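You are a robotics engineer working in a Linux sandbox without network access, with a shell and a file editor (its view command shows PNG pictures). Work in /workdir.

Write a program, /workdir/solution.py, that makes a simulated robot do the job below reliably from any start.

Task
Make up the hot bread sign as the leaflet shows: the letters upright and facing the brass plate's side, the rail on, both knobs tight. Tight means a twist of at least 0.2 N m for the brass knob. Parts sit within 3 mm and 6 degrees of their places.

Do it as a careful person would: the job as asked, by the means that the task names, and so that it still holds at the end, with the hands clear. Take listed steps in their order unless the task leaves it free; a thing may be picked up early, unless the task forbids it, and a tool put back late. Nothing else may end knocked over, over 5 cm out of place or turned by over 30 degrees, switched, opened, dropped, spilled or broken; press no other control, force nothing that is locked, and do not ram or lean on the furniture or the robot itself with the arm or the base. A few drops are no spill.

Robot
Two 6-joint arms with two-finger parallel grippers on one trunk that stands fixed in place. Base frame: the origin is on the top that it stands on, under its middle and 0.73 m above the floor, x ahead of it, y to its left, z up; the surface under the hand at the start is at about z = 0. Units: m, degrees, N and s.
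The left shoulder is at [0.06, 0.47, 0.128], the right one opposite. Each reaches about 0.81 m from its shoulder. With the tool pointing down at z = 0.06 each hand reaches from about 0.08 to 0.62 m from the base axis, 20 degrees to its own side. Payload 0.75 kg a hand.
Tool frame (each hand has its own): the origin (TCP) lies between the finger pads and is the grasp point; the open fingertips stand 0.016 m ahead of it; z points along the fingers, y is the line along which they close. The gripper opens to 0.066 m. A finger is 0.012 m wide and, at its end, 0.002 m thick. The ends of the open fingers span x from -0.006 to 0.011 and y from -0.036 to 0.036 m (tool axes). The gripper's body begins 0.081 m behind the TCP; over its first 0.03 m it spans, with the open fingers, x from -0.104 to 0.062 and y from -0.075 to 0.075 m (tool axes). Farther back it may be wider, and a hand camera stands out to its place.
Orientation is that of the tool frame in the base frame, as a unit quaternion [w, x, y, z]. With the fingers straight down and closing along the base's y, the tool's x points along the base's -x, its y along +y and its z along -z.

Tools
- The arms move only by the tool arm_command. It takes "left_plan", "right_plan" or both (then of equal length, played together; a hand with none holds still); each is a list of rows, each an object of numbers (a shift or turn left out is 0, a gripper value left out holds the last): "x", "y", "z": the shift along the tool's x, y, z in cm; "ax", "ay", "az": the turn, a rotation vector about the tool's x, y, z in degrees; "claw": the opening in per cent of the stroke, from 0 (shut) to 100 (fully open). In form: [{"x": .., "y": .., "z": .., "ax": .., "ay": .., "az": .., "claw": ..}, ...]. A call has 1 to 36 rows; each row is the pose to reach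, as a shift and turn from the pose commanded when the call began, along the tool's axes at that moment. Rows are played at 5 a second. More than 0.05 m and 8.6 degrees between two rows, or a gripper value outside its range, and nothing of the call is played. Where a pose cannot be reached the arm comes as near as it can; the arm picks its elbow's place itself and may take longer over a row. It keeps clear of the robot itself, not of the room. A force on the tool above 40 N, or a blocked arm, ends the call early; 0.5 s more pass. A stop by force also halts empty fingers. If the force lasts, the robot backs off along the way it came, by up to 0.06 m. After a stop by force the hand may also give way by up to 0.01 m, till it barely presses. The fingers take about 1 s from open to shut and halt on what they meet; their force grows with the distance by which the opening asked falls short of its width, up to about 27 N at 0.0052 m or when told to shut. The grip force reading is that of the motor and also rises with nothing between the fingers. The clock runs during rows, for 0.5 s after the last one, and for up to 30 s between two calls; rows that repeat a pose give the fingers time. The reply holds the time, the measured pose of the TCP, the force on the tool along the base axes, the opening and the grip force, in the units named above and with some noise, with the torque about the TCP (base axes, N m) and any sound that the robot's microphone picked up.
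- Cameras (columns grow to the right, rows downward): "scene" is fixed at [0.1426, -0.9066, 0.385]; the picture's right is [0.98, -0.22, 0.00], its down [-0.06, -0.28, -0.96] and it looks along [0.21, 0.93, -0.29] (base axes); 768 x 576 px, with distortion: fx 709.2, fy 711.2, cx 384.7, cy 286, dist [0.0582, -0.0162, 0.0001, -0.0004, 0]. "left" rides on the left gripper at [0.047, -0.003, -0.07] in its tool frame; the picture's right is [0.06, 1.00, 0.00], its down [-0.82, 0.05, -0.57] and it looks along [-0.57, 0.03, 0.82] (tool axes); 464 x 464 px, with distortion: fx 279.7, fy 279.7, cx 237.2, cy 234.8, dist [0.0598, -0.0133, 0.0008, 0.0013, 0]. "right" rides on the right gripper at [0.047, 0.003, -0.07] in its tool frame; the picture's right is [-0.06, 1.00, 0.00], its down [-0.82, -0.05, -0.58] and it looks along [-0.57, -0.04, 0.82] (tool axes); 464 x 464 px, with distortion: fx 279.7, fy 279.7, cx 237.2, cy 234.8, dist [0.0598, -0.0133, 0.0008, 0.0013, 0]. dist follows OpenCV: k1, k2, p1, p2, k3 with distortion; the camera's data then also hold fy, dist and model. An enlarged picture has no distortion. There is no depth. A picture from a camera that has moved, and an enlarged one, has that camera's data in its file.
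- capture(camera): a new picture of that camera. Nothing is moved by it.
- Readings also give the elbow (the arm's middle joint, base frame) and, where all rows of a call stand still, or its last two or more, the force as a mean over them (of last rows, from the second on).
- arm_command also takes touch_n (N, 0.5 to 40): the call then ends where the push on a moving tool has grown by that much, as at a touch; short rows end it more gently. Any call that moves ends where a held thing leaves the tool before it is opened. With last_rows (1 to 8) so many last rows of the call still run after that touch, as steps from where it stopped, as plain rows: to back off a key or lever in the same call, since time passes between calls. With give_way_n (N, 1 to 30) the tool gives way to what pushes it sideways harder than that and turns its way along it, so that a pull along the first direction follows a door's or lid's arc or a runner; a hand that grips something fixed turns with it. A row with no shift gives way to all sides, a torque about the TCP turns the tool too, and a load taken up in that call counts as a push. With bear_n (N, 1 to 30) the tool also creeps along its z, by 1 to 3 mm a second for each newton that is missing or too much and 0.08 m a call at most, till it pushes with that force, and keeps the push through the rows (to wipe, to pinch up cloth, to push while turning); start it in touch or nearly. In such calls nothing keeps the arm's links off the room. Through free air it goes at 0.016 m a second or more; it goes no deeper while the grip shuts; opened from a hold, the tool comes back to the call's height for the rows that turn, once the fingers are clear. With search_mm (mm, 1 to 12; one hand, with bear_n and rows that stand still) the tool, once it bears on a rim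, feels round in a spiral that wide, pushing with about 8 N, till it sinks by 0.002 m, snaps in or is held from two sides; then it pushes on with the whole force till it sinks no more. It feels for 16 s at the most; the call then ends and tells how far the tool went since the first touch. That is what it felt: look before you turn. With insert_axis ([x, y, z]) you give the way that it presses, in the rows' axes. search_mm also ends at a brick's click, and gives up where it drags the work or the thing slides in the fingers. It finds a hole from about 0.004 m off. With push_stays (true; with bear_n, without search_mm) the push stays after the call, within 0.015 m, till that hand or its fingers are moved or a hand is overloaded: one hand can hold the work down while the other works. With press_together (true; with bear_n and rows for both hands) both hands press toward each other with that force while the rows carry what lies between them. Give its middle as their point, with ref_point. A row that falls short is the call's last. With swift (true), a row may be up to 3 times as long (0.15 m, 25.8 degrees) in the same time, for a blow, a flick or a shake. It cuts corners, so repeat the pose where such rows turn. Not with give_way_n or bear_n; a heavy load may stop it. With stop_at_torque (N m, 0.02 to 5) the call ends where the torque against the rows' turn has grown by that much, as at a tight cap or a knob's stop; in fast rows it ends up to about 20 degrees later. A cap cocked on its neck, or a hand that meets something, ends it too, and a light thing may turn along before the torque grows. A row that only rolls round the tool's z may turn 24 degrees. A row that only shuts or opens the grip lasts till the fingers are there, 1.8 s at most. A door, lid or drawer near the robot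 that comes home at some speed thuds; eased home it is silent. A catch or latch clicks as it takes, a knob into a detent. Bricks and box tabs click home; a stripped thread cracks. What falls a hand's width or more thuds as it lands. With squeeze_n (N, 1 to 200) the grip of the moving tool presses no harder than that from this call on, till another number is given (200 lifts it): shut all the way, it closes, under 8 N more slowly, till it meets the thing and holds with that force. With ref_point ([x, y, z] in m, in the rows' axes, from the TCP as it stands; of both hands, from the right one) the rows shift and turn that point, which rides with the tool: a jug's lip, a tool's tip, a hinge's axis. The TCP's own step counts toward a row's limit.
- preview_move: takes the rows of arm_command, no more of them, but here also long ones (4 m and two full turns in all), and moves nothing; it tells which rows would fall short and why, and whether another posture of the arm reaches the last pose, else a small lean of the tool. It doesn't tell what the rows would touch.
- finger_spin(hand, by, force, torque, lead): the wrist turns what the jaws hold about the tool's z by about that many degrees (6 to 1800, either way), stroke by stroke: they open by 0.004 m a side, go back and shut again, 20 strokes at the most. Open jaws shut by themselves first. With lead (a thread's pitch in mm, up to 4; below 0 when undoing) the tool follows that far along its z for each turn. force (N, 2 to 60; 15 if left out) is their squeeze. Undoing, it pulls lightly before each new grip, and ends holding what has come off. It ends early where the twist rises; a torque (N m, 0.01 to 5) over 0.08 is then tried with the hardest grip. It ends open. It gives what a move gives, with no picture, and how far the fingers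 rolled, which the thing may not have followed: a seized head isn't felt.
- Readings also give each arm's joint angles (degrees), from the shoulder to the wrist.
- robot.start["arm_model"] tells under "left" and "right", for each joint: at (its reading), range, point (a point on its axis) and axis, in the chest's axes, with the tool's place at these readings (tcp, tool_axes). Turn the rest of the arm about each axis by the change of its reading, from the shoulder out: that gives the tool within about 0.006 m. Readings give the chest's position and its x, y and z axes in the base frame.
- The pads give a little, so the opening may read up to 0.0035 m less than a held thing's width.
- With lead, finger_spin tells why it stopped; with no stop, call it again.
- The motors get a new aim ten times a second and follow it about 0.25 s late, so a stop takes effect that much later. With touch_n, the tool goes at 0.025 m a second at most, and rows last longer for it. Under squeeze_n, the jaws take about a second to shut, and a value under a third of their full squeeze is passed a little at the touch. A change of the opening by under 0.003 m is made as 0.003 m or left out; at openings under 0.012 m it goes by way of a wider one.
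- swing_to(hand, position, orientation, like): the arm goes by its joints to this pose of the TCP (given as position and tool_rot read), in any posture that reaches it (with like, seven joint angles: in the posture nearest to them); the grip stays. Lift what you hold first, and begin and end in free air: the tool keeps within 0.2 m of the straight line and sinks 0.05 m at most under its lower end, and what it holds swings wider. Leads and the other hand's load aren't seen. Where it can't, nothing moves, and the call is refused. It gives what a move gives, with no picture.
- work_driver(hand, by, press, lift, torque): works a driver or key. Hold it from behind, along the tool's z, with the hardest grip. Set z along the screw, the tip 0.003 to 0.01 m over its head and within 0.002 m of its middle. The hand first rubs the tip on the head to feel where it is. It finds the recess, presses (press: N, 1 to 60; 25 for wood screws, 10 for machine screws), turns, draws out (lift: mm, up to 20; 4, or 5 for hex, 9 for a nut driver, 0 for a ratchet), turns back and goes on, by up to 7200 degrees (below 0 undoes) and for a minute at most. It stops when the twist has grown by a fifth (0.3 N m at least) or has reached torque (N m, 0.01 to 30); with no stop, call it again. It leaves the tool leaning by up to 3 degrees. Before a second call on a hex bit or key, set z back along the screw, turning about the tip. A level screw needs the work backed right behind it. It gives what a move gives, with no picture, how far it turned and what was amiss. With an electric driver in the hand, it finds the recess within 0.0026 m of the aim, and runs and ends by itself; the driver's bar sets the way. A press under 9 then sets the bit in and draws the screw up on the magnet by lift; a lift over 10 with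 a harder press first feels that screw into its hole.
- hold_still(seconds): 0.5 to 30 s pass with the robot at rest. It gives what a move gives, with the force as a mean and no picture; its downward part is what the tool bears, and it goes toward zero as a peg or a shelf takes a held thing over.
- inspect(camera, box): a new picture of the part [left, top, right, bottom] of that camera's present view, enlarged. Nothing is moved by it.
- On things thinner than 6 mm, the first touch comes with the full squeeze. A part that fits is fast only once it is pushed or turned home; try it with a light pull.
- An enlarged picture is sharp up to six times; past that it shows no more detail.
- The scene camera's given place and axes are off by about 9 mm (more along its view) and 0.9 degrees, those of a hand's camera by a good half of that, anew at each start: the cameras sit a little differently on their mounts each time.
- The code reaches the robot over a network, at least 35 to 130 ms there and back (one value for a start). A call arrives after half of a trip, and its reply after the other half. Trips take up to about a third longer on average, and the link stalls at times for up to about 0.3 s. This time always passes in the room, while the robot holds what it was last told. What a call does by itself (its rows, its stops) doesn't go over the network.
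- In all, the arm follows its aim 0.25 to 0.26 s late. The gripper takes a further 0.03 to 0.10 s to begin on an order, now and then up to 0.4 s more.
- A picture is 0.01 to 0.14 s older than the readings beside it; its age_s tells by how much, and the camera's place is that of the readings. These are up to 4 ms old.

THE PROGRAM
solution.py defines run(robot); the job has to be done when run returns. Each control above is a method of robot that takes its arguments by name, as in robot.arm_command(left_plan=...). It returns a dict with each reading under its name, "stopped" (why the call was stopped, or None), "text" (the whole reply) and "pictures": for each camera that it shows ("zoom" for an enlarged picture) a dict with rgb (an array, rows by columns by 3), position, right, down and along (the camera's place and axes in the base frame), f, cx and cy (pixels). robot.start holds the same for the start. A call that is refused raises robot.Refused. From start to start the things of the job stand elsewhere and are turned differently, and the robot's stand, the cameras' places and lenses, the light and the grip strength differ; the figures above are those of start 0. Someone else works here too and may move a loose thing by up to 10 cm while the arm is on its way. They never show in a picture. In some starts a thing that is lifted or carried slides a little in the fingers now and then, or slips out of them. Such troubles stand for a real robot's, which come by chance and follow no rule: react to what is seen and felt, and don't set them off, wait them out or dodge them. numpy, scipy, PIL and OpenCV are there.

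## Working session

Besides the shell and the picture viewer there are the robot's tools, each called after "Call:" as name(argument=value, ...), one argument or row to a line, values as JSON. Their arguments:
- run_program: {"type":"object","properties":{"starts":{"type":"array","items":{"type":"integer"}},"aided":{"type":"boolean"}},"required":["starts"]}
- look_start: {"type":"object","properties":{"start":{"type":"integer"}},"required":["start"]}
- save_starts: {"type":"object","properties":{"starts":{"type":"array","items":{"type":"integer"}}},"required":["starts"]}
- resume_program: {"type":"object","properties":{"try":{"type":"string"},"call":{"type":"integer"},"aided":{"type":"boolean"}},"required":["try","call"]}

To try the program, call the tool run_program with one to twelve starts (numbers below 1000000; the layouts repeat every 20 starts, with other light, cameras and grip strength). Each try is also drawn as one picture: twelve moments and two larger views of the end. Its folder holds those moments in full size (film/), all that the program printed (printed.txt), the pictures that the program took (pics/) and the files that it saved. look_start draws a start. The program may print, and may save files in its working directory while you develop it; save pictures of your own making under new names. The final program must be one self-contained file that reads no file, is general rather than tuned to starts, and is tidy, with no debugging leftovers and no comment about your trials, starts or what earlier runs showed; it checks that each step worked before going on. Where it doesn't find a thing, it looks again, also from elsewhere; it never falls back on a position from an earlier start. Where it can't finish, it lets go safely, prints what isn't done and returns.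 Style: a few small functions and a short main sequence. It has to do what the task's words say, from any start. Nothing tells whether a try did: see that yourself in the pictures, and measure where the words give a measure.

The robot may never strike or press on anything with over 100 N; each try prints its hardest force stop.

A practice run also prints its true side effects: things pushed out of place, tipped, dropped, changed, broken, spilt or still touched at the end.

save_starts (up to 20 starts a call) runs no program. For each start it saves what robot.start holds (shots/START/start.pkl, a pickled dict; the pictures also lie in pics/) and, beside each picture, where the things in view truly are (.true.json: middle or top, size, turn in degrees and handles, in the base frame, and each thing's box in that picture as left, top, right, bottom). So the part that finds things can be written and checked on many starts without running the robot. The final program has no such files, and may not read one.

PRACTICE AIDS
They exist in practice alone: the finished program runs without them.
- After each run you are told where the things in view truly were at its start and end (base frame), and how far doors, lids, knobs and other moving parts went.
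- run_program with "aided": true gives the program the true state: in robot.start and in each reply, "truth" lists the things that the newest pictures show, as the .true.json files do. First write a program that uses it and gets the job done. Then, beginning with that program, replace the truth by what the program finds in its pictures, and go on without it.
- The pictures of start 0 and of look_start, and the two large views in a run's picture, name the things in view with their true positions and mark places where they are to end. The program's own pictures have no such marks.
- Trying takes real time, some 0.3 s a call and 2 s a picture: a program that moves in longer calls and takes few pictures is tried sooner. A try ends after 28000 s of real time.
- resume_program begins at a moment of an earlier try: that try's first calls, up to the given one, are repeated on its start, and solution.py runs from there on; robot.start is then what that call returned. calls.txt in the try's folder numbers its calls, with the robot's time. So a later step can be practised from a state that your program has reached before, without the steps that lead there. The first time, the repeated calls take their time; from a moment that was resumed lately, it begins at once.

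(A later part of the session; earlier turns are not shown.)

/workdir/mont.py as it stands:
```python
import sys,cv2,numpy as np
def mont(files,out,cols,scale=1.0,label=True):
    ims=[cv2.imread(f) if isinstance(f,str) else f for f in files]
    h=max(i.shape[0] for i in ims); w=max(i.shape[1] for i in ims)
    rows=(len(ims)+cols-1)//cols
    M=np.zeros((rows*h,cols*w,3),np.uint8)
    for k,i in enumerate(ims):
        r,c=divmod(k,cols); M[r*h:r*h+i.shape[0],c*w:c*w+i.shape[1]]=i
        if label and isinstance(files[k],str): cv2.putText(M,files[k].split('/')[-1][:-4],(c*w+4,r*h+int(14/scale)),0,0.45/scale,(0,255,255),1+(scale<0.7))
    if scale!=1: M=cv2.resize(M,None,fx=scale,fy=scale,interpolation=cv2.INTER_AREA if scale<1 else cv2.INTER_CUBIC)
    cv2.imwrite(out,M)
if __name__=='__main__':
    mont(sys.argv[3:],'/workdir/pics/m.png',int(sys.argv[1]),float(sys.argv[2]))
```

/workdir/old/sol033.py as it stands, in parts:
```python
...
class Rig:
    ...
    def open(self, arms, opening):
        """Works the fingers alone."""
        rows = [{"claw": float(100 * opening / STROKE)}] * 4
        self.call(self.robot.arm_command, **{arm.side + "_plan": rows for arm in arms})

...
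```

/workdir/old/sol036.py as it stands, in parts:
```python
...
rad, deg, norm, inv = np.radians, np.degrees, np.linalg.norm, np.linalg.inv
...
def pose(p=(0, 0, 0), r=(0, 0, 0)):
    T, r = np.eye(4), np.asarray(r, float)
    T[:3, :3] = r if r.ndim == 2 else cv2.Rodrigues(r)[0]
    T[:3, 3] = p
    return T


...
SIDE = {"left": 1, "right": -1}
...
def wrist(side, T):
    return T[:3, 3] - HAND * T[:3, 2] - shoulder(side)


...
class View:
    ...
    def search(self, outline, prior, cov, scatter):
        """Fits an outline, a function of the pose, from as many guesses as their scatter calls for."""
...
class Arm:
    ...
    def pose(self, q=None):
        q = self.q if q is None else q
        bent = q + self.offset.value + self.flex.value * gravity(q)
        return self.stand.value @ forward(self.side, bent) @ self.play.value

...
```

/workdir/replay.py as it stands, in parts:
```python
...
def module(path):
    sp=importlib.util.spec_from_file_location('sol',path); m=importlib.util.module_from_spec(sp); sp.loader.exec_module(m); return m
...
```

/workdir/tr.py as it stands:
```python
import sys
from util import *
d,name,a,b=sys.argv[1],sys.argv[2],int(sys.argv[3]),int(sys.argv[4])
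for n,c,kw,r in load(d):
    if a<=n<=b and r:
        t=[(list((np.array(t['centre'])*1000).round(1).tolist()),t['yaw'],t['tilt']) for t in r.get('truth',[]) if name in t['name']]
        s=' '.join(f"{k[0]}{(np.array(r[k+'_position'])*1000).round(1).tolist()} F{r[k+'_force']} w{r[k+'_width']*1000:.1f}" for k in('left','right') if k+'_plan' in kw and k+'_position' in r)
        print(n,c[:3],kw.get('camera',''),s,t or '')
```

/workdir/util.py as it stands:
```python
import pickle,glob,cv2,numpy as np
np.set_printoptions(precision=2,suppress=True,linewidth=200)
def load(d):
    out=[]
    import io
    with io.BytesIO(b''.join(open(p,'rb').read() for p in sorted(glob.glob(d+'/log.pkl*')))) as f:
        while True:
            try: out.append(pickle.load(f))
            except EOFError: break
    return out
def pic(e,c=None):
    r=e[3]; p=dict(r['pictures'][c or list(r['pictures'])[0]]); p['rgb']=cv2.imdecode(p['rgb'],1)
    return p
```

View /workdir/pics/m.png

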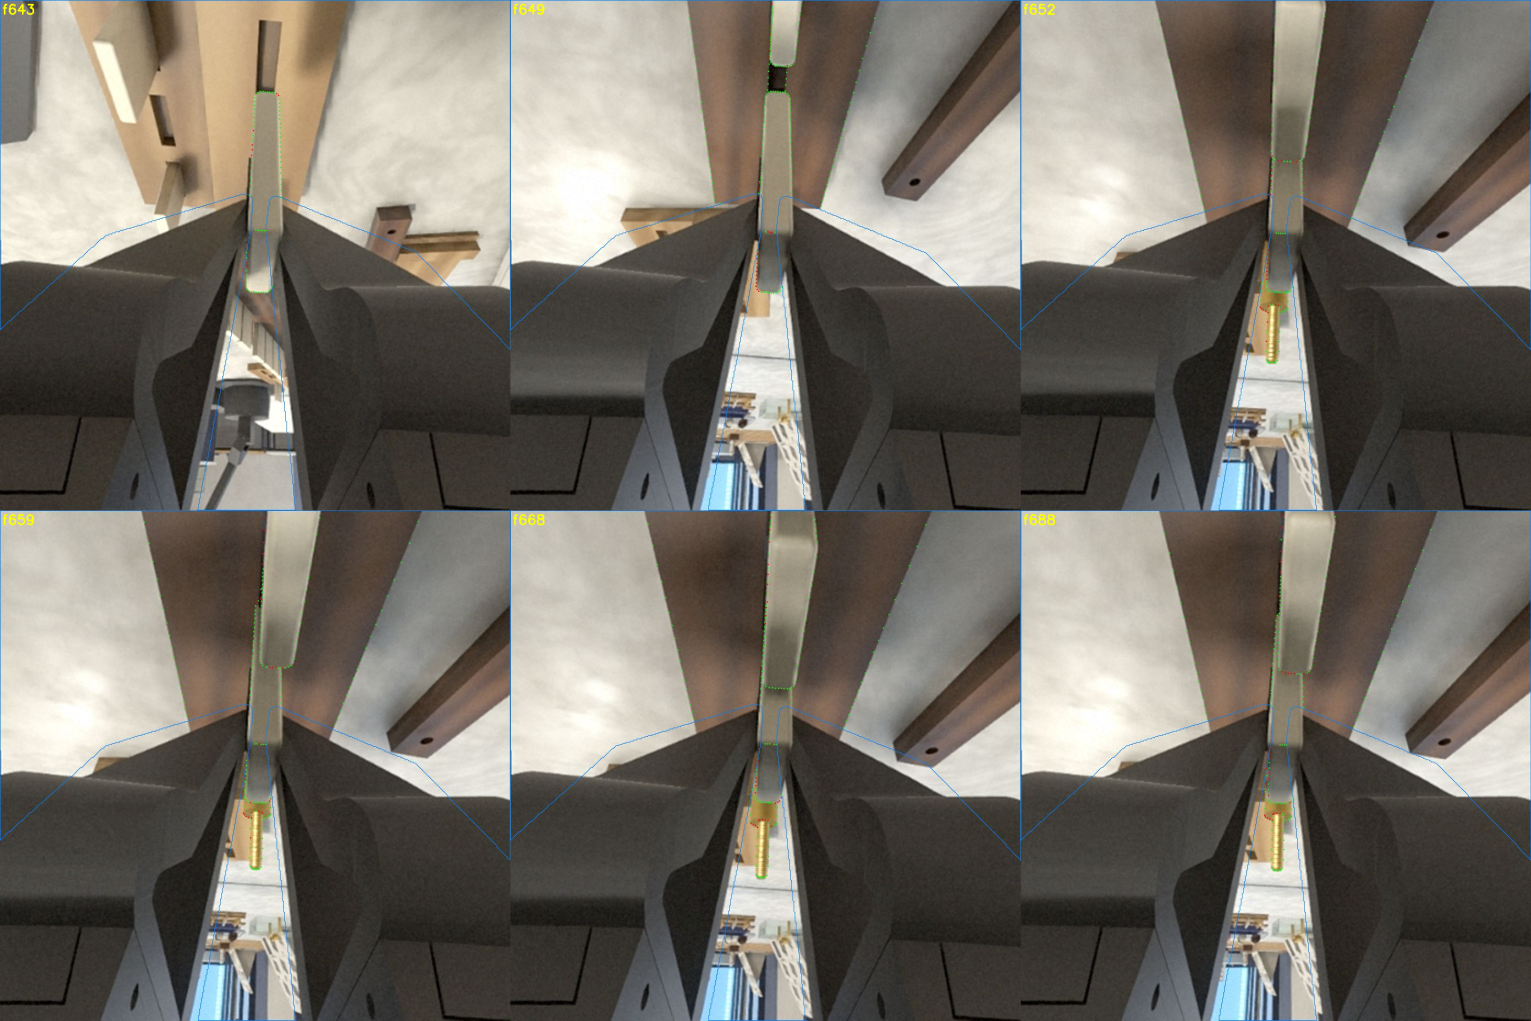

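```bash
cd /workdir && cat ins.py; python ins.py 4 033 036 | cut -c1-200 | tail -50; for n in 305 404; do awk -v n=$n 'NR<=n' runs/036_start183/dev.txt | grep ROUTE | tail -1; done
```

```text
import sys,re,glob
for d in sorted(sum((glob.glob(f'runs/{g}*') for g in sys.argv[2:]),[])):
    cur=None
    for l in open(d+'/dev.txt'):
        w=l.split()
        if w[1]=='ROUTE': cur=[d.split('start')[1],w[0],w[3] if w[2]=='tile' else w[2],re.search(r"\{'(\w)",l)[1]] if 'stops 0' in l else None; n=0; hand=''
        elif cur and w[1]=='PUSH':
            m=re.search(r'array\(\[(.*?)\]\)',l)[1]; v=[float(x) for x in m.split(',')]; n+=1; cur.append(f"({v[0]:.1f} {v[1]:.1f} {v[2]:.1f})")
        elif cur and len(w)>3 and w[2]=='sees' and w[3] in('tile','knob'): hand=l.split('->')[1].strip()
        elif cur and w[1]=='let':
            if n>=int(sys.argv[1]): print(*cur,'\n     end',' '.join(w[4:11]),'hand',hand)
            cur=None
168 407 E l (-0.1 0.4 5.5) (1.3 0.6 6.2) (1.7 0.3 5.6) (0.8 0.3 7.2) (1.1 1.2 7.2) (1.8 0.5 6.8) (1.7 1.6 5.5) (1.9 0.2 7.2) (2.1 0.2 4.8) (3.0 1.2 7.4) (3.3 1.1 7.0) (2.9 0.8 7.0) (0.1 2.2 6.1) 
     end [122.2 -85.1 5.3] [1.1 -0.1 -60.8] [(0.0129, hand [21.8 1. 46.7] [-177.6 -14.7 176.3]
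169 178 O r (-0.9 0.0 5.2) (-1.4 -0.0 5.5) (-2.4 0.6 6.4) (-0.8 -0.3 0.2) (-1.2 -0.4 3.6) 
     end [-83. -0.3 17.5] [-0. 0.5 0.1] [(0.0083, hand [20.1 0.3 45.7] [178.5 15.3 -0.7]
169 230 Q l (0.9 0.2 4.7) (0.5 -0.4 5.1) (0.5 0.0 -0.7) (1.1 0.0 3.1) 
     end [-25.2 -0. 17.1] [-0. -0.1 0.1] [(0.0083, hand [16.3 0.9 48.4] [-179.7 -11.9 179.4]
171 197 Ã l (0.1 0.1 4.2) (0.1 1.1 3.9) (0.0 -0.5 -0.6) (1.1 -0.0 2.2) 
     end [-119.2 -0. 16.2] [-0. -0.4 -0.1] [(0.008, hand [-0.5 0.3 48.3] [179.5 -0.6 179.2]
171 433 T l (0.5 -0.5 4.9) (-0.0 0.4 4.3) (0.6 -0.3 0.5) (0.9 0.0 2.4) 
     end [118.7 -0. 16.3] [0. -0.4 0.2] [(0.008, hand [16. 0.5 48.5] [179.7 -12. -179.6]
176 140 Ã r (1.1 -0.3 5.0) (0.4 0.3 4.3) (0.8 -0.2 -0.4) (0.8 -0.2 2.3) 
     end [-119.5 -0.2 16.3] [0.1 -0.2 -0.2] [(0.0081, hand [-1.5 0.3 49.4] [179.6 -0.2 179.3]
177 325 E r (-0.6 -0.0 4.4) (-0.6 -0.1 4.5) (-0.1 0.7 5.0) (-0.8 -0.4 3.4) (-0.1 0.4 3.2) (-0.7 -0.8 3.7) (0.2 0.1 3.8) (-0.3 -0.1 4.1) (-1.1 1.1 4.9) (-0.2 -0.3 3.8) (-0.5 1.1 4.9) (0.3 -0.3 4.5) (-0
     end [50.9 -89.8 1.2] [-0.1 0.3 -7.3] [(0.0128, hand [-1.1 0.2 50.8] [179. 0.3 0.3]
178 188 Ã l (0.5 -0.5 4.8) (-0.3 -0.1 4.8) (0.6 -0.5 0.4) (0.5 -0.2 3.0) 
     end [-119.9 -0.3 17. ] [-0. -0. -0.2] hand [-1.9 -0.2 49.3] [179.1 0.1 179.2]
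179 334 N l (0.7 0.2 5.0) (1.5 0.5 5.2) (1.8 0.7 1.2) (2.0 0.8 3.3) 
     end [83.9 0.8 17.2] [0.1 -0.6 0.1] [(0.0081, hand [21. 1.7 45.1] [-178. -21.1 179.1]
180 192 Ã l (0.2 0.1 4.3) (0.1 0.4 4.3) (0.6 -0.0 -0.5) (0.8 0.1 2.0) 
     end [-119.7 0.1 16. ] [-0.1 0.1 -0.1] hand [-2. 0.2 49.2] [179.5 -0.4 179.2]
183 294 U r (-2.2 0.3 5.5) (-1.6 -0.3 5.1) (-2.1 -0.3 5.4) (-1.0 -0.9 0.7) (-1.0 -0.4 2.4) 
     end [11.2 -0.5 16.3] [-0.3 0.4 0.1] [(0.0078, hand [26.6 0.2 42.2] [179.9 30.7 1.4]
183 430 T l (-0.1 0.4 4.1) (-0.9 0.7 4.0) (-0.3 0.8 4.2) (0.7 -0.4 5.4) (0.6 0.8 5.7) (0.0 0.4 5.1) (1.5 1.0 5.7) (2.5 0.3 5.7) (0.9 -0.1 4.0) (2.0 1.1 5.3) (1.2 -0.8 5.5) (1.8 1.2 5.0) (0.7 -0.1 2.0)
     end [105. -83.9 -0.2] [0.1 -0.2 1.8] [(0.0081, hand [17.6 1.3 47.9] [-178.9 -14.3 177.1]
183 596 E l (2.1 1.1 6.0) (2.1 0.6 5.6) (3.0 0.9 5.9) (2.0 0.3 5.7) (1.7 1.2 5.7) (1.4 0.1 5.8) (0.3 1.1 5.1) (1.5 0.5 6.0) (0.7 0.5 5.0) (2.4 1.7 5.9) (0.9 0.9 4.2) (2.0 0.2 5.8) (0.4 0.0 0.9) 
     end [104.7 -84. -1.2] [-0.1 -0. 1.9] [(0.0078, hand [15.9 0.2 49.3] [179.8 -13.7 179.3]
184 136 Ã r (-0.1 -0.2 3.6) (0.3 0.3 3.9) (0.2 -0.3 1.0) (0.2 -0.3 2.0) 
     end [-120.1 -0.3 16. ] [0. -0.1 0.3] hand [-1.2 0.3 49.9] [179.7 -0.3 179.5]
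184 211 Q l (-0.6 -0.4 3.9) (-1.2 -1.4 4.3) (-0.5 -1.0 5.1) (-1.2 0.2 -0.9) (-1.6 -0.2 1.9) 
     end [-25.3 -0.2 15.9] [-0. 0.3 0.1] [(0.0082, hand [16. -1.2 48.8] [-179.1 12.5 0.6]
187 573 E r (-0.5 0.8 5.1) (-0.4 0.8 4.8) (0.6 0.6 4.7) (-0.8 -0.2 -1.2) (-1.8 0.1 2.1) 
     end [46.5 0.1 16.1] [0.1 0.4 -0.1] [(0.0081, hand [16.2 -0.6 49.4] [-179.8 12.9 -0.2]
188 288 O l (1.0 0.6 4.0) (0.2 0.0 3.6) (0.5 0.2 -0.7) (0.5 0.2 2.0) 
     end [-83.9 0.2 16. ] [0.1 -0.1 0. hand [-0.7 0.5 49.7] [179.8 -0.6 179.7]
188 374 U r (-0.7 -0.5 4.2) (-0.9 -1.2 3.4) (-2.8 -0.1 5.3) (-2.4 -0.8 3.4) (-0.1 0.3 3.0) (-1.2 -1.4 0.8) (-1.2 -1.2 4.3) 
     end [9.7 -0.2 18.2] [-0.3 0.3 -0.1] [(0.0078, hand [26.6 -0.6 40.7] [-178.4 30. 2.2]
190 137 P r (0.8 -0.5 4.1) (1.6 -0.1 5.0) (0.7 0.1 -0.5) (1.0 0.1 1.8) 
     end [-155.3 0.1 15.8] [-0.2 -0.3 -0. ] hand [-1.1 0.5 50.7] [179.8 -0.2 179.8]
190 314 Q l (-0.9 -0.8 4.5) (-0.4 -0.5 3.7) (-0.1 -0.4 4.6) (-1.2 0.9 1.0) (-1.1 0.2 1.9) 
     end [-24.8 0.2 15.8] [-0.1 0.2 0.1] [(0.0084, hand [-1. -1.1 49.5] [-179.1 -0.1 0.8]
192 192 Ã l (0.1 0.8 3.9) (0.1 0.5 3.8) (0.9 0.8 1.5) (1.0 0.6 1.7) 
     end [-119.4 0.6 15.7] [0. 0. 0.] [(0.0079, hand [16.1 1.3 47.5] [-179.2 -12.1 179.8]
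194 258 O r (-0.8 1.1 5.3) (-0.8 0.8 4.4) (0.7 -0.3 -1.8) (0.9 0.1 2.3) 
     end [-83.4 0.1 16.4] [-0.1 -0.4 0.2] [(0.0084, hand [22.3 -0.3 46.5] [179.7 22.7 -0.4]
197 405 O r (-0.1 -1.0 3.6) (-0.1 -0.2 4.5) (-0.2 -0.3 4.7) (-0.8 -0.7 0.9) (-1.6 -0.6 2.2) 
     end [-83.4 -0.6 16.1] [-0. 0.3 0.2] [(0.008, hand [21.6 0.1 45.4] [178.4 23. -0.7]
197 630 T l (1.2 0.7 5.6) (0.7 -0.3 4.5) (3.0 1.5 4.6) (2.9 -0.6 6.4) (1.9 -0.1 3.1) (2.0 -0.5 3.1) (2.5 0.7 2.9) (0.2 -0.2 2.5) (1.6 -0.2 3.4) (0.6 0.1 2.7) (1.7 -1.2 4.2) (-0.1 -0.9 2.7) (-1.0 -1.9 
     end [18.5 -101.4 -2.2] [-0.4 0.1 -67.2] [(0.008, hand [12.2 0.1 51.7] [179. -13.3 -178.7]
197 855 E r (-0.9 0.1 3.6) (-1.0 -0.4 3.8) (0.9 -0.6 3.0) (-1.3 -0.6 0.6) (-1.6 -0.9 1.3) 
     end [154.8 -1. 15.3] [-0.2 0. 0.1] [(0.0077, hand [-2. 1.3 50.1] [177. 0.9 -0.1]
430 ROUTE tile T from [286.7 475.7 26.1] [-0. -0. -92.8] stops 0 to [218.2 -17.6 16.1] [0. 0. -92.1] {'left': '[4.9 0. 51.5] [180. 12. 180.]'} 0.0
596 ROUTE tile E from [226.7 478.8 6.1] [-0. -0. -92.8] stops 0 to [217.2 -53.9 16.1] [-0. 0. -92.] {'left': '[4.9 0. 51.5] [180. 12. 180.]'} 0.0
```

```bash
cd /workdir && cat > ins2.py <<'E'
import sys,re,glob
from replay import *
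from scipy.spatial.transform import Rotation
m=module('old/sol036.py')
def P(s):
    v=[float(x) for x in re.findall(r'-?\d+\.?\d*',s)]; return m.pose(np.array(v[:3])/1000,Rotation.from_euler('xyz',v[3:6],True).as_matrix())
rows=[]
for d in sorted(sum((glob.glob(f'runs/{g}*') for g in sys.argv[1:]),[])):
    cur=None
    for l in open(d+'/dev.txt'):
        w=l.split()
        if w[1]=='ROUTE':
            cur=None
            if 'stops 0' in l and w[2]=='tile':
                T=P(l.split(' to ')[1].split('{')[0]); side=re.search(r"\{'(\w+)",l)[1]; g=P(l.split(':')[1])
                cur=[np.linalg.norm(m.wrist(side,T@g)),np.degrees(np.arccos(-g[2,2])),0]; first=None
        elif cur and w[1]=='PUSH':
            v=[float(x) for x in re.search(r'array\(\[(.*?)\]\)',l)[1].split(',')]
            cur[2]+=1; first=first or [v[0]*m.SIDE[side]*np.sign(-T[1,0]),v[1],v[2]]
        elif cur and w[1] in('let','TROUBLE'):
            if first: rows.append(cur+first)
            cur=None
r=np.array(rows)
for t in (0,12,22,30):
    for lo,hi in ((0,.35),(.35,.45),(.45,.49),(.49,.52),(.52,.545),(.545,.6)):
        k=(abs(r[:,1]-t)<2)&(r[:,0]>lo)&(r[:,0]<=hi)
        if k.any(): print(t,lo,hi,k.sum(),'first ok',(r[k,2]==2).mean().round(2),'pushes',sorted(r[k,2].astype(int).tolist())[-6:],'drift',r[k,3].mean().round(2),r[k,3].std().round(2))
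E
python ins2.py 033 035 036
```

```text
0 0 0.35 24 first ok 0.83 pushes [2, 2, 3, 3, 4, 4] drift 0.18 0.44
0 0.35 0.45 78 first ok 0.78 pushes [4, 4, 4, 4, 4, 5] drift 0.07 0.4
0 0.45 0.49 26 first ok 0.73 pushes [3, 3, 3, 3, 3, 5] drift 0.11 0.41
0 0.49 0.52 26 first ok 0.81 pushes [2, 2, 3, 3, 3, 12] drift -0.04 0.38
0 0.52 0.545 11 first ok 0.64 pushes [2, 2, 2, 2, 3, 3] drift 0.04 0.3
12 0 0.35 2 first ok 0.0 pushes [3, 3] drift 0.3 0.01
12 0.35 0.45 3 first ok 0.33 pushes [2, 3, 4] drift 0.51 0.31
12 0.45 0.49 4 first ok 0.75 pushes [2, 2, 2, 4] drift 0.16 0.22
12 0.49 0.52 15 first ok 0.47 pushes [3, 4, 5, 5, 12, 12] drift 0.06 0.57
12 0.52 0.545 12 first ok 0.75 pushes [2, 2, 2, 3, 5, 12] drift 0.08 0.72
12 0.545 0.6 1 first ok 1.0 pushes [2] drift 0.47 0.0
22 0.49 0.52 5 first ok 0.8 pushes [1, 2, 2, 2, 2] drift -0.12 0.23
22 0.52 0.545 13 first ok 0.62 pushes [2, 2, 4, 4, 5, 12] drift 0.43 0.67
22 0.545 0.6 10 first ok 0.5 pushes [2, 3, 3, 3, 5, 7] drift 0.57 0.64
```

```bash
cd /workdir && awk '$1>=440 && $1<=482' runs/036_start183/dev.txt | cut -c1-150; python tr.py runs/036_start183 "letter t tile" 448 470 | cut -c1-120; python tr.py runs/036_start183 "letter t tile" 594 595 | cut -c1-120; D=runs/036_start183; ls $D/f4[4-8]*.jpg | head -6 | xargs python mont.py 3 0.55
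```

```text
440 l sees tile 0.58/81 0.60/81 d[-0.4 0. 0.3] [-0.5 0.2 -0.3] -> [16.4 0. 48.2] [179.4 -12.2 -179.7]
445 l sees base 0.97/80 d[0.4 -0.6 0.2] [-0.1 0. 0. ] -> [222.3 101.1 0.1] [-0. 0. -92.1]
446 l sees base 0.96/79 d[0. -0.1 -0.1] [-0. 0. -0.] -> [222.3 101.1 0.1] [-0. 0. -92.1]
446 l sees tile 0.85/80 0.96/79 d[-0.1 0.7 -0.1] [0.2 0.3 1.8] -> [16.5 0.7 48.3] [-180. -12.5 178.5]
448 settle 2 [array([-0.28, -0.27, -0.19])]
449 l sees base 0.80/103 0.80/103 d[0. 0.1 0.3] [-0.1 0.1 0.1] -> [222.4 101. 0.1] [-0. 0. -92.]
449 l sees tile 0.92/45 d[-0.5 -0.1 0. ] [-0.2 0.4 0.3] -> [17. 0.7 48.2] [179.9 -12.9 178.2]
454 settle 5 [array([0.31, 0.5 , 1.26])]
455 PUSH [(array([-0.07, 0.44, 4.12]), [3.1, -7.0, 16.5])]
456 settle 0 [array([0.53, 0.37, 0.85])]
457 l sees base 0.72/109 0.72/109 d[-0. -0.1 0.2] [-0.1 -0. -0. ] -> [222.4 101.1 0.1] [-0. 0. -92.1]
457 l sees tile 0.92/58 d[-0.7 0.5 0.3] [0.5 0.5 0.2] -> [17.7 1.1 47.7] [-179.5 -13.4 178. ]
462 settle 5 [array([0.5 , -0.05, 0.35])]
463 PUSH [(array([-0.87, 0.72, 4.03]), [2.9, -6.0, 15.6])]
465 settle 1 [array([0.71, 0.26, 1.17])]
466 l sees base 0.69/118 0.67/135 d[0.3 -0. 0.1] [-0.1 0. 0. ] -> [222.4 100.8 0.1] [-0. 0. -92.]
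466 l sees tile 0.91/52 d[-0.3 0.4 0.2] [0.4 0.1 0.4] -> [17.9 1.5 47.5] [-179. -13.5 177.6]
471 settle 5 [array([-0.94, -0.9 , -0.29])]
472 PUSH [(array([-0.3 , 0.81, 4.25]), [0.1, 2.8, 9.8])]
475 settle 2 [array([0.61, 0.2 , 0.4 ])]
476 l sees base 0.73/113 0.74/113 d[-0.4 -0.3 -0.2] [-0.1 0. 0. ] -> [222.3 101.1 0.1] [-0. 0. -92.]
476 l sees tile 0.92/51 d[-0.1 -0.1 0.1] [-0.1 0. 0.1] -> [18. 1.4 47.4] [-179. -13.5 177.5]
481 settle 5 [array([-1.54, -0.78, -0.11])]
482 PUSH [(array([0.71, -0.39, 5.44]), [-1.2, 0.6, 10.4])]
448 arm  l[218.8, -33.4, 85.0] F[2.2, -4.5, -1.3] w8.1 [([226.0, -17.0, 63.0], -94.0, 0)]
449 cap left  [([226.0, -17.0, 63.0], -94.0, 0)]
450 arm  l[219.6, -34.1, 81.3] F[1.6, -6.2, 5.4] w8.1 [([227.0, -18.0, 59.0], -94.0, 1)]
451 arm  l[219.5, -34.4, 82.5] F[-4.9, 15.5, -2.8] w8.1 [([227.0, -18.0, 60.0], -94.0, 1)]
452 arm  l[218.5, -32.9, 80.2] F[2.0, -6.6, 3.8] w8.1 [([225.0, -16.0, 58.0], -94.0, 1)]
453 arm  l[219.4, -34.3, 82.8] F[-4.2, 15.1, -2.8] w8.1 [([226.0, -18.0, 61.0], -94.0, 1)]
454 arm  l[219.8, -34.1, 82.7] F[3.1, -7.1, 4.6] w8.1 [([227.0, -17.0, 60.0], -94.0, 1)]
455 arm  l[219.8, -33.5, 78.1] F[3.1, -7.0, 16.5] w8.1 [([227.0, -17.0, 56.0], -94.0, 1)]
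456 arm  l[219.6, -34.2, 86.3] F[0.3, -0.3, -8.5] w8.1 [([227.0, -18.0, 64.0], -94.0, 1)]
457 cap left  [([227.0, -18.0, 64.0], -94.0, 1)]
458 arm  l[220.4, -33.3, 82.3] F[-0.3, -3.1, 5.8] w8.1 [([227.0, -17.0, 60.0], -94.0, 1)]
459 arm  l[220.0, -33.2, 82.3] F[-5.2, 17.4, -2.6] w8.1 [([227.0, -17.0, 60.0], -94.0, 1)]
460 arm  l[220.3, -34.7, 82.8] F[1.4, 0.6, 3.9] w8.1 [([227.0, -19.0, 60.0], -94.0, 1)]
461 arm  l[219.4, -34.4, 81.2] F[6.5, -15.4, -0.1] w8.1 [([226.0, -18.0, 59.0], -94.0, 1)]
462 arm  l[219.3, -34.4, 81.9] F[-3.3, 8.7, -6.8] w8.1 [([226.0, -18.0, 60.0], -94.0, 1)]
463 arm  l[220.1, -33.0, 78.1] F[2.9, -6.0, 15.6] w8.1 [([227.0, -17.0, 56.0], -94.0, 1)]
464 arm  l[219.9, -33.7, 86.2] F[-0.1, -0.4, -9.7] w8.1 [([227.0, -17.0, 64.0], -94.0, 1)]
465 arm  l[219.6, -33.2, 86.7] F[6.9, -21.3, -1.7] w8.1 [([227.0, -17.0, 64.0], -94.0, 1)]
466 cap left  [([227.0, -17.0, 64.0], -94.0, 1)]
467 arm  l[220.0, -32.7, 82.5] F[0.5, -2.2, 6.0] w8.1 [([227.0, -16.0, 60.0], -95.0, 1)]
468 arm  l[220.1, -32.8, 81.3] F[-0.3, -0.6, 5.9] w8.1 [([227.0, -16.0, 59.0], -95.0, 1)]
469 arm  l[219.2, -34.0, 81.6] F[3.6, -11.2, 1.0] w8.1 [([226.0, -18.0, 59.0], -95.0, 2)]
470 arm  l[219.2, -33.3, 81.3] F[4.5, -15.1, -2.1] w8.1 [([226.0, -17.0, 59.0], -95.0, 1)]
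594 cap right  [([227.0, -17.0, 45.0], -93.0, 0)]
595 pre   [([227.0, -17.0, 45.0], -93.0, 0)]
```

View /workdir/pics/m.png

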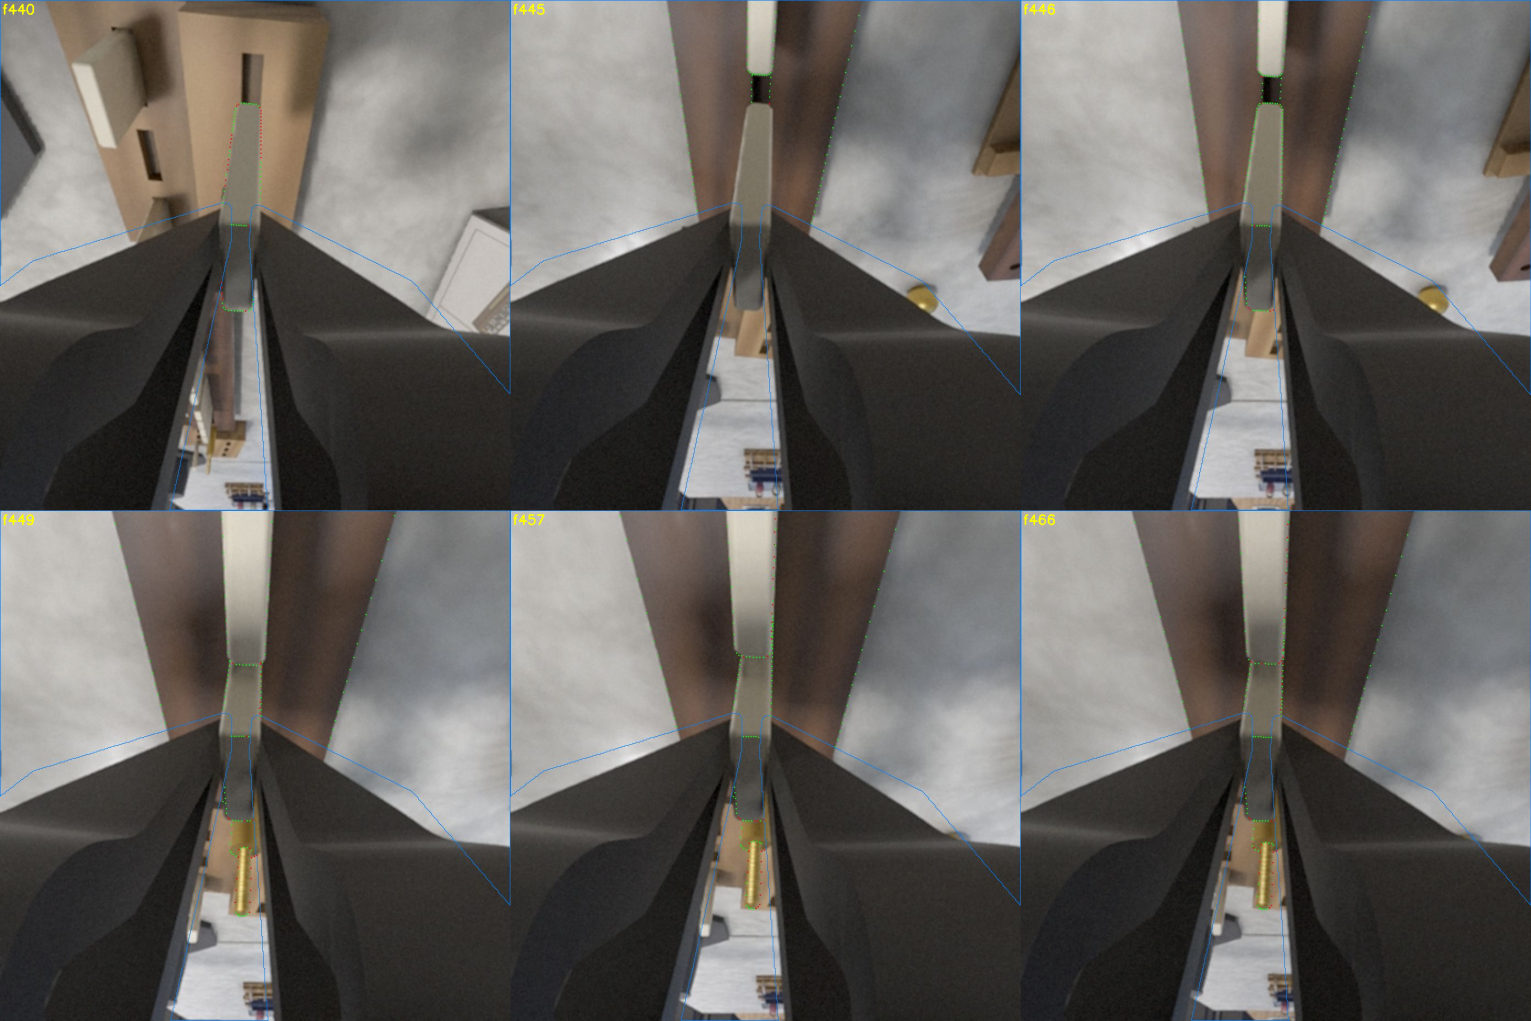

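```bash
cd /workdir && cat ed.py build.sh; cat src/e19.py; cat src/log.py | head -60; cat summ.py; cat mock.py | head -60
```

```text
def sub(f,a,b,c=1):
    f='/workdir/src/'+f if '/' not in f else f
    s=open(f).read(); assert a in s,(f,a); open(f,'w').write(s.replace(a,b,c))
#!/bin/bash
# build.sh [experiment]  -> dev solution.py ; build.sh final -> clean
cd /workdir
if [ "$1" = final ]; then cat src/p[0-9]_*.py > solution.py
else cat src/p[0-9]_*.py src/log.py ${1:+src/$1.py} src/dev.py > solution.py; fi
python3 -c "import solution"


def run(robot):
    global let_go, insert
    world = World(robot); rig = world.rig
    rng = np.random.default_rng(int(robot.start['pictures']['left']['rgb'].sum() % 100000))
    persist(world, survey)
    def tilt(T):
        t = [t for t in DEV['reply'].get('truth', []) if 'tile' in t['name'] and norm(np.array(t['centre'][:2]) - T[:2, 3]) < 0.04]
        return [x['tilt'] for x in t]
    part = [t for t in world.tiles if t.letter == 'Q'][0]; part.seats = [shift(SLOT_X[3], 0, SLOT_FLOOR)]
    plain_let_go, plain_insert = let_go, insert
    try:
        obstacles = world.poses(but=part)
        hold = min(part.seating_holds, key=lambda h: picking_effort(world, part, h, obstacles))
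        arms = take(world, part, hold); arm = arms[0]
        T = cheapest(free_spots(part, obstacles, part.rests), lambda s: effort(part, hold, s[1], obstacles) + min(effort(part, h, s[1], obstacles) for h in part.seating_holds if arm.side not in h))[1]
        for lean in (10, 0, -10):
            def let_go(world, arms):
                rig.move(arms, shift(z=.5) @ T @ turn(x=lean), 3, **GENTLY); plain_let_go(world, arms); rig.move(arms, T, 3, **GENTLY); say('LEANS', lean, tilt(T))
            set_down(world, arms, T); say('STANDS', tilt(T))
            let_go = plain_let_go
            if lean > -10: take(world, part, hold)
    except Trouble as e: print('FAILED', e)
    let_go = plain_let_go
    persist(world, install, part)
    part = [t for t in world.tiles if t.letter == 'U'][0]; part.seats = [shift(SLOT_X[4], 0, SLOT_FLOOR)]
    def insert(world, arms, seat):
        global insert
        insert = plain_insert
        P = world.base.pose() @ seat @ shift(16, rng.uniform(-2, 2), 12.5) @ turn(y=rng.choice([12, 32])) @ shift(-16)
        carry(rig, arms, shift(z=60) @ P); rig.settle(arms, shift(z=8) @ P, 2); rig.move(arms, P, 2, **GENTLY)
    try: persist(world, install, part)
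    except Trouble as e: print('FAILED', e)
    stand_down(world)
import pickle, time as _time
class Logged:
    def __init__(s, robot):
        s.r = robot; s.start = robot.start; s.Refused = robot.Refused; s.n = 0
        s.f = open('log.pkl', 'wb'); s.put('start', {}, robot.start)
    def put(s, name, kw, r):
        q = dict(r); q['pictures'] = {c: {k: (v if k != 'rgb' else cv2.imencode('.png', v)[1]) for k, v in p.items()} for c, p in r.get('pictures', {}).items()}
        pickle.dump((s.n, name, kw, q), s.f); s.f.flush()
    def note(s, name, **kw):
        pickle.dump((s.n, name, kw, {}), s.f); s.f.flush()
    def __getattr__(s, name):
        def call(**kw):
            s.n += 1
            r = getattr(s.r, name)(**kw)
            s.put(name, kw, r)
            return r
        return call
import sys,re,glob
for d in sorted(glob.glob(f'runs/{sys.argv[1]}_*')):
    out=[]
    for l in open(d+'/dev.txt'):
        w=l.split()
        if w[1]=='ROUTE':
            t=re.search(r"\{'(\w)\w+': '\[.*?\] \[\S+ (\S+)",l); out.append(f" {w[3] if w[2]=='tile' else w[2]}{t[1]}{abs(float(t[2])):.0f}".rstrip('0')+('>' if 'stops 0' not in l else ''))
        elif w[1] in('MEET','SLIDE','PLUCK','DROP'): out.append(' '+w[1])
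        elif w[1]=='twists': out.append('T' if w[2]=='True' else 't')
        elif w[1]=='PUSH': out.append('.')
        elif w[1]=='TROUBLE': out.append(f'!({w[0]} {" ".join(w[2:9])})')
        elif len(w)>2 and w[2]=='MISSES': out.append('?')
        elif w[1]=='END': out.append(f' END {w[0]}')
    print(d.split('start')[1],''.join(out))
"""kinematic stand-in: perfect arms, blank pictures; vision is replaced by the truth"""
import sys,glob,json,os,pickle,time
from replay import *
def layout(n):
    seen={}
    L=[]
    for f in glob.glob(f'shots/{n}/pics/*.true.json'):
        j=json.load(open(f)); L+=j if isinstance(j,list) else j.get('things',[])
    if not os.path.exists('/tmp/truth.pkl'):
        pickle.dump({d:[t for e in load(d) for t in e[3].get('truth',[])] for d in glob.glob('runs/016_*')},open('/tmp/truth.pkl','wb'))
    for d,ts in pickle.load(open('/tmp/truth.pkl','rb')).items():
        if int(d.split('start')[1])%20==n: L+=ts
    for t in L: seen[t['name'],round(t['centre'][0],2),round(t['centre'][1],2)]=t
    return lambda name: sorted([t for k,t in seen.items() if k[0]==name],key=lambda t:-t['centre'][1])
class Mock:
    replay=True; tight=lambda s:0
    class Refused(Exception): pass
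    def __init__(s,m):
        s.m=m; s.T={k:m.downward(300,400*v,250,0) for k,v in m.SIDE.items()}; s.w=dict(left=.066,right=.066); s.n=0; s.t=0; s.start=s.reply(); s.hook=lambda side:None; s.shut=lambda side:0; s.rolled=0
    def reply(s):
        r=dict(stopped=None,t=s.t)
        for k,T in s.T.items():
            x,y,z,w=s.m.Rotation.from_matrix(T[:3,:3]).as_quat()
            r.update({k+'_position':T[:3,3].tolist(),k+'_tool_rot':[w,x,y,z],k+'_width':s.w[k],k+'_force':[0,0,0],k+'_wrist_torque':[0,0,.35*s.tight()]})
        return r
    def preview_move(s,**k):
        m=s.m; [(a,rows)]=k.items(); a=a[:-5]; r=rows[-1]; T=s.T[a]@m.pose([r.get(c,0)/100 for c in 'xyz'],m.rad([r.get('a'+c,0) for c in 'xyz']))
        C=m.apply(T,[(0,.035,-.11),(0,-.035,-.11)]); bad=(m.norm((C-m.shoulder(a))[:,:2],axis=1)<.16-.33*(C[:,2]-.11))&(C[:,2]<.22)
        return dict(text="fall short"*int(bad.any()))
    def swing_to(s,**k): s.n+=1; return s.reply()
    def arm_command(s,**k):
        m=s.m; s.n+=1; T0=dict(s.T); n=max(len(k.get(a+'_plan',[])) for a in s.T); assert 0<n<=36; s.t+=.6+.2*n
        for i in range(n):
            for a in s.T:
                if a+'_plan' in k:
                    r=k[a+'_plan'][i]; json.dumps(r); s.rolled+=list(r)==['az'] and r['az']>0
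                    s.T[a]=T0[a]@m.pose([r.get(c,0)/100 for c in 'xyz'],m.rad([r.get('a'+c,0) for c in 'xyz']))
                    if 'claw' in r: s.w[a]=r['claw']*.00066 or s.shut(a)
                    s.hook(a)
        return s.reply()
    def capture(s,camera,name=None):
        s.n+=1; m=s.m; C=s.T[camera]@m.pose((.047,0,-.07),np.array([[0,1,0],[-.82,0,-.572],[-.572,0,.82]]).T)
        return dict(pictures={name or camera:dict(rgb=np.full((464,464,3),128,np.uint8),position=C[:3,3],right=C[:3,0],down=C[:3,1],along=C[:3,2],f=280,cx=232,cy=232)})
    def inspect(s,camera,box): json.dumps(box); return s.capture(camera,'zoom')
def truth(m,n):
    g=layout(n); P=lambda t,z=None:m.pose((*t['centre'][:2],t['foot_top_z'][0] if z is None else z))@m.turn(z=t['yaw'])
    t=g('sign rail')[0]
    T={'base':[P(g('sign base')[0])],'rail':[P(t,t['centre'][2])@m.turn(x=-t['tilt'])@m.shift(z=-8)],'rail rest':[P(t) for t in g('rail rest')],'leaflet':[P(t)@m.shift(y=-96) for t in g('leaflet')],
      'knob':[P(t) for t in g('brass knob')],'letter rack':[P(g(k)[0])@m.shift(0,30,-6) for k in('letter q tile','letter p tile')]}
    if os.path.exists('found.pkl'):
        for k,v in pickle.load(open('found.pkl','rb')).get(n,{}).items():
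            if len(v)>len(T[k]): T[k]=v
    if n==14: T['rail']=[m.shift(11)@T['rail'][0]]
    return T
def simulate(n,change=None):
    m=module('solution.py'); R=Mock(m); T=truth(m,n); W=[]; out=f'/tmp/mock{n}'; shutil.rmtree(out,ignore_errors=True); os.makedirs(out); m.DEV.update(out=out)
    if change: change(m,T)
    m.Arm.lead=lambda s,q:np.zeros(6); init=m.World.__init__
    def winit(s,r): init(s,r); W.append(s)
    m.World.__init__=winit; m.World.sees=lambda *a,**k:True; m.World.fit=lambda *a,**k:(m.NO_FIT._replace(share=1),None)
```

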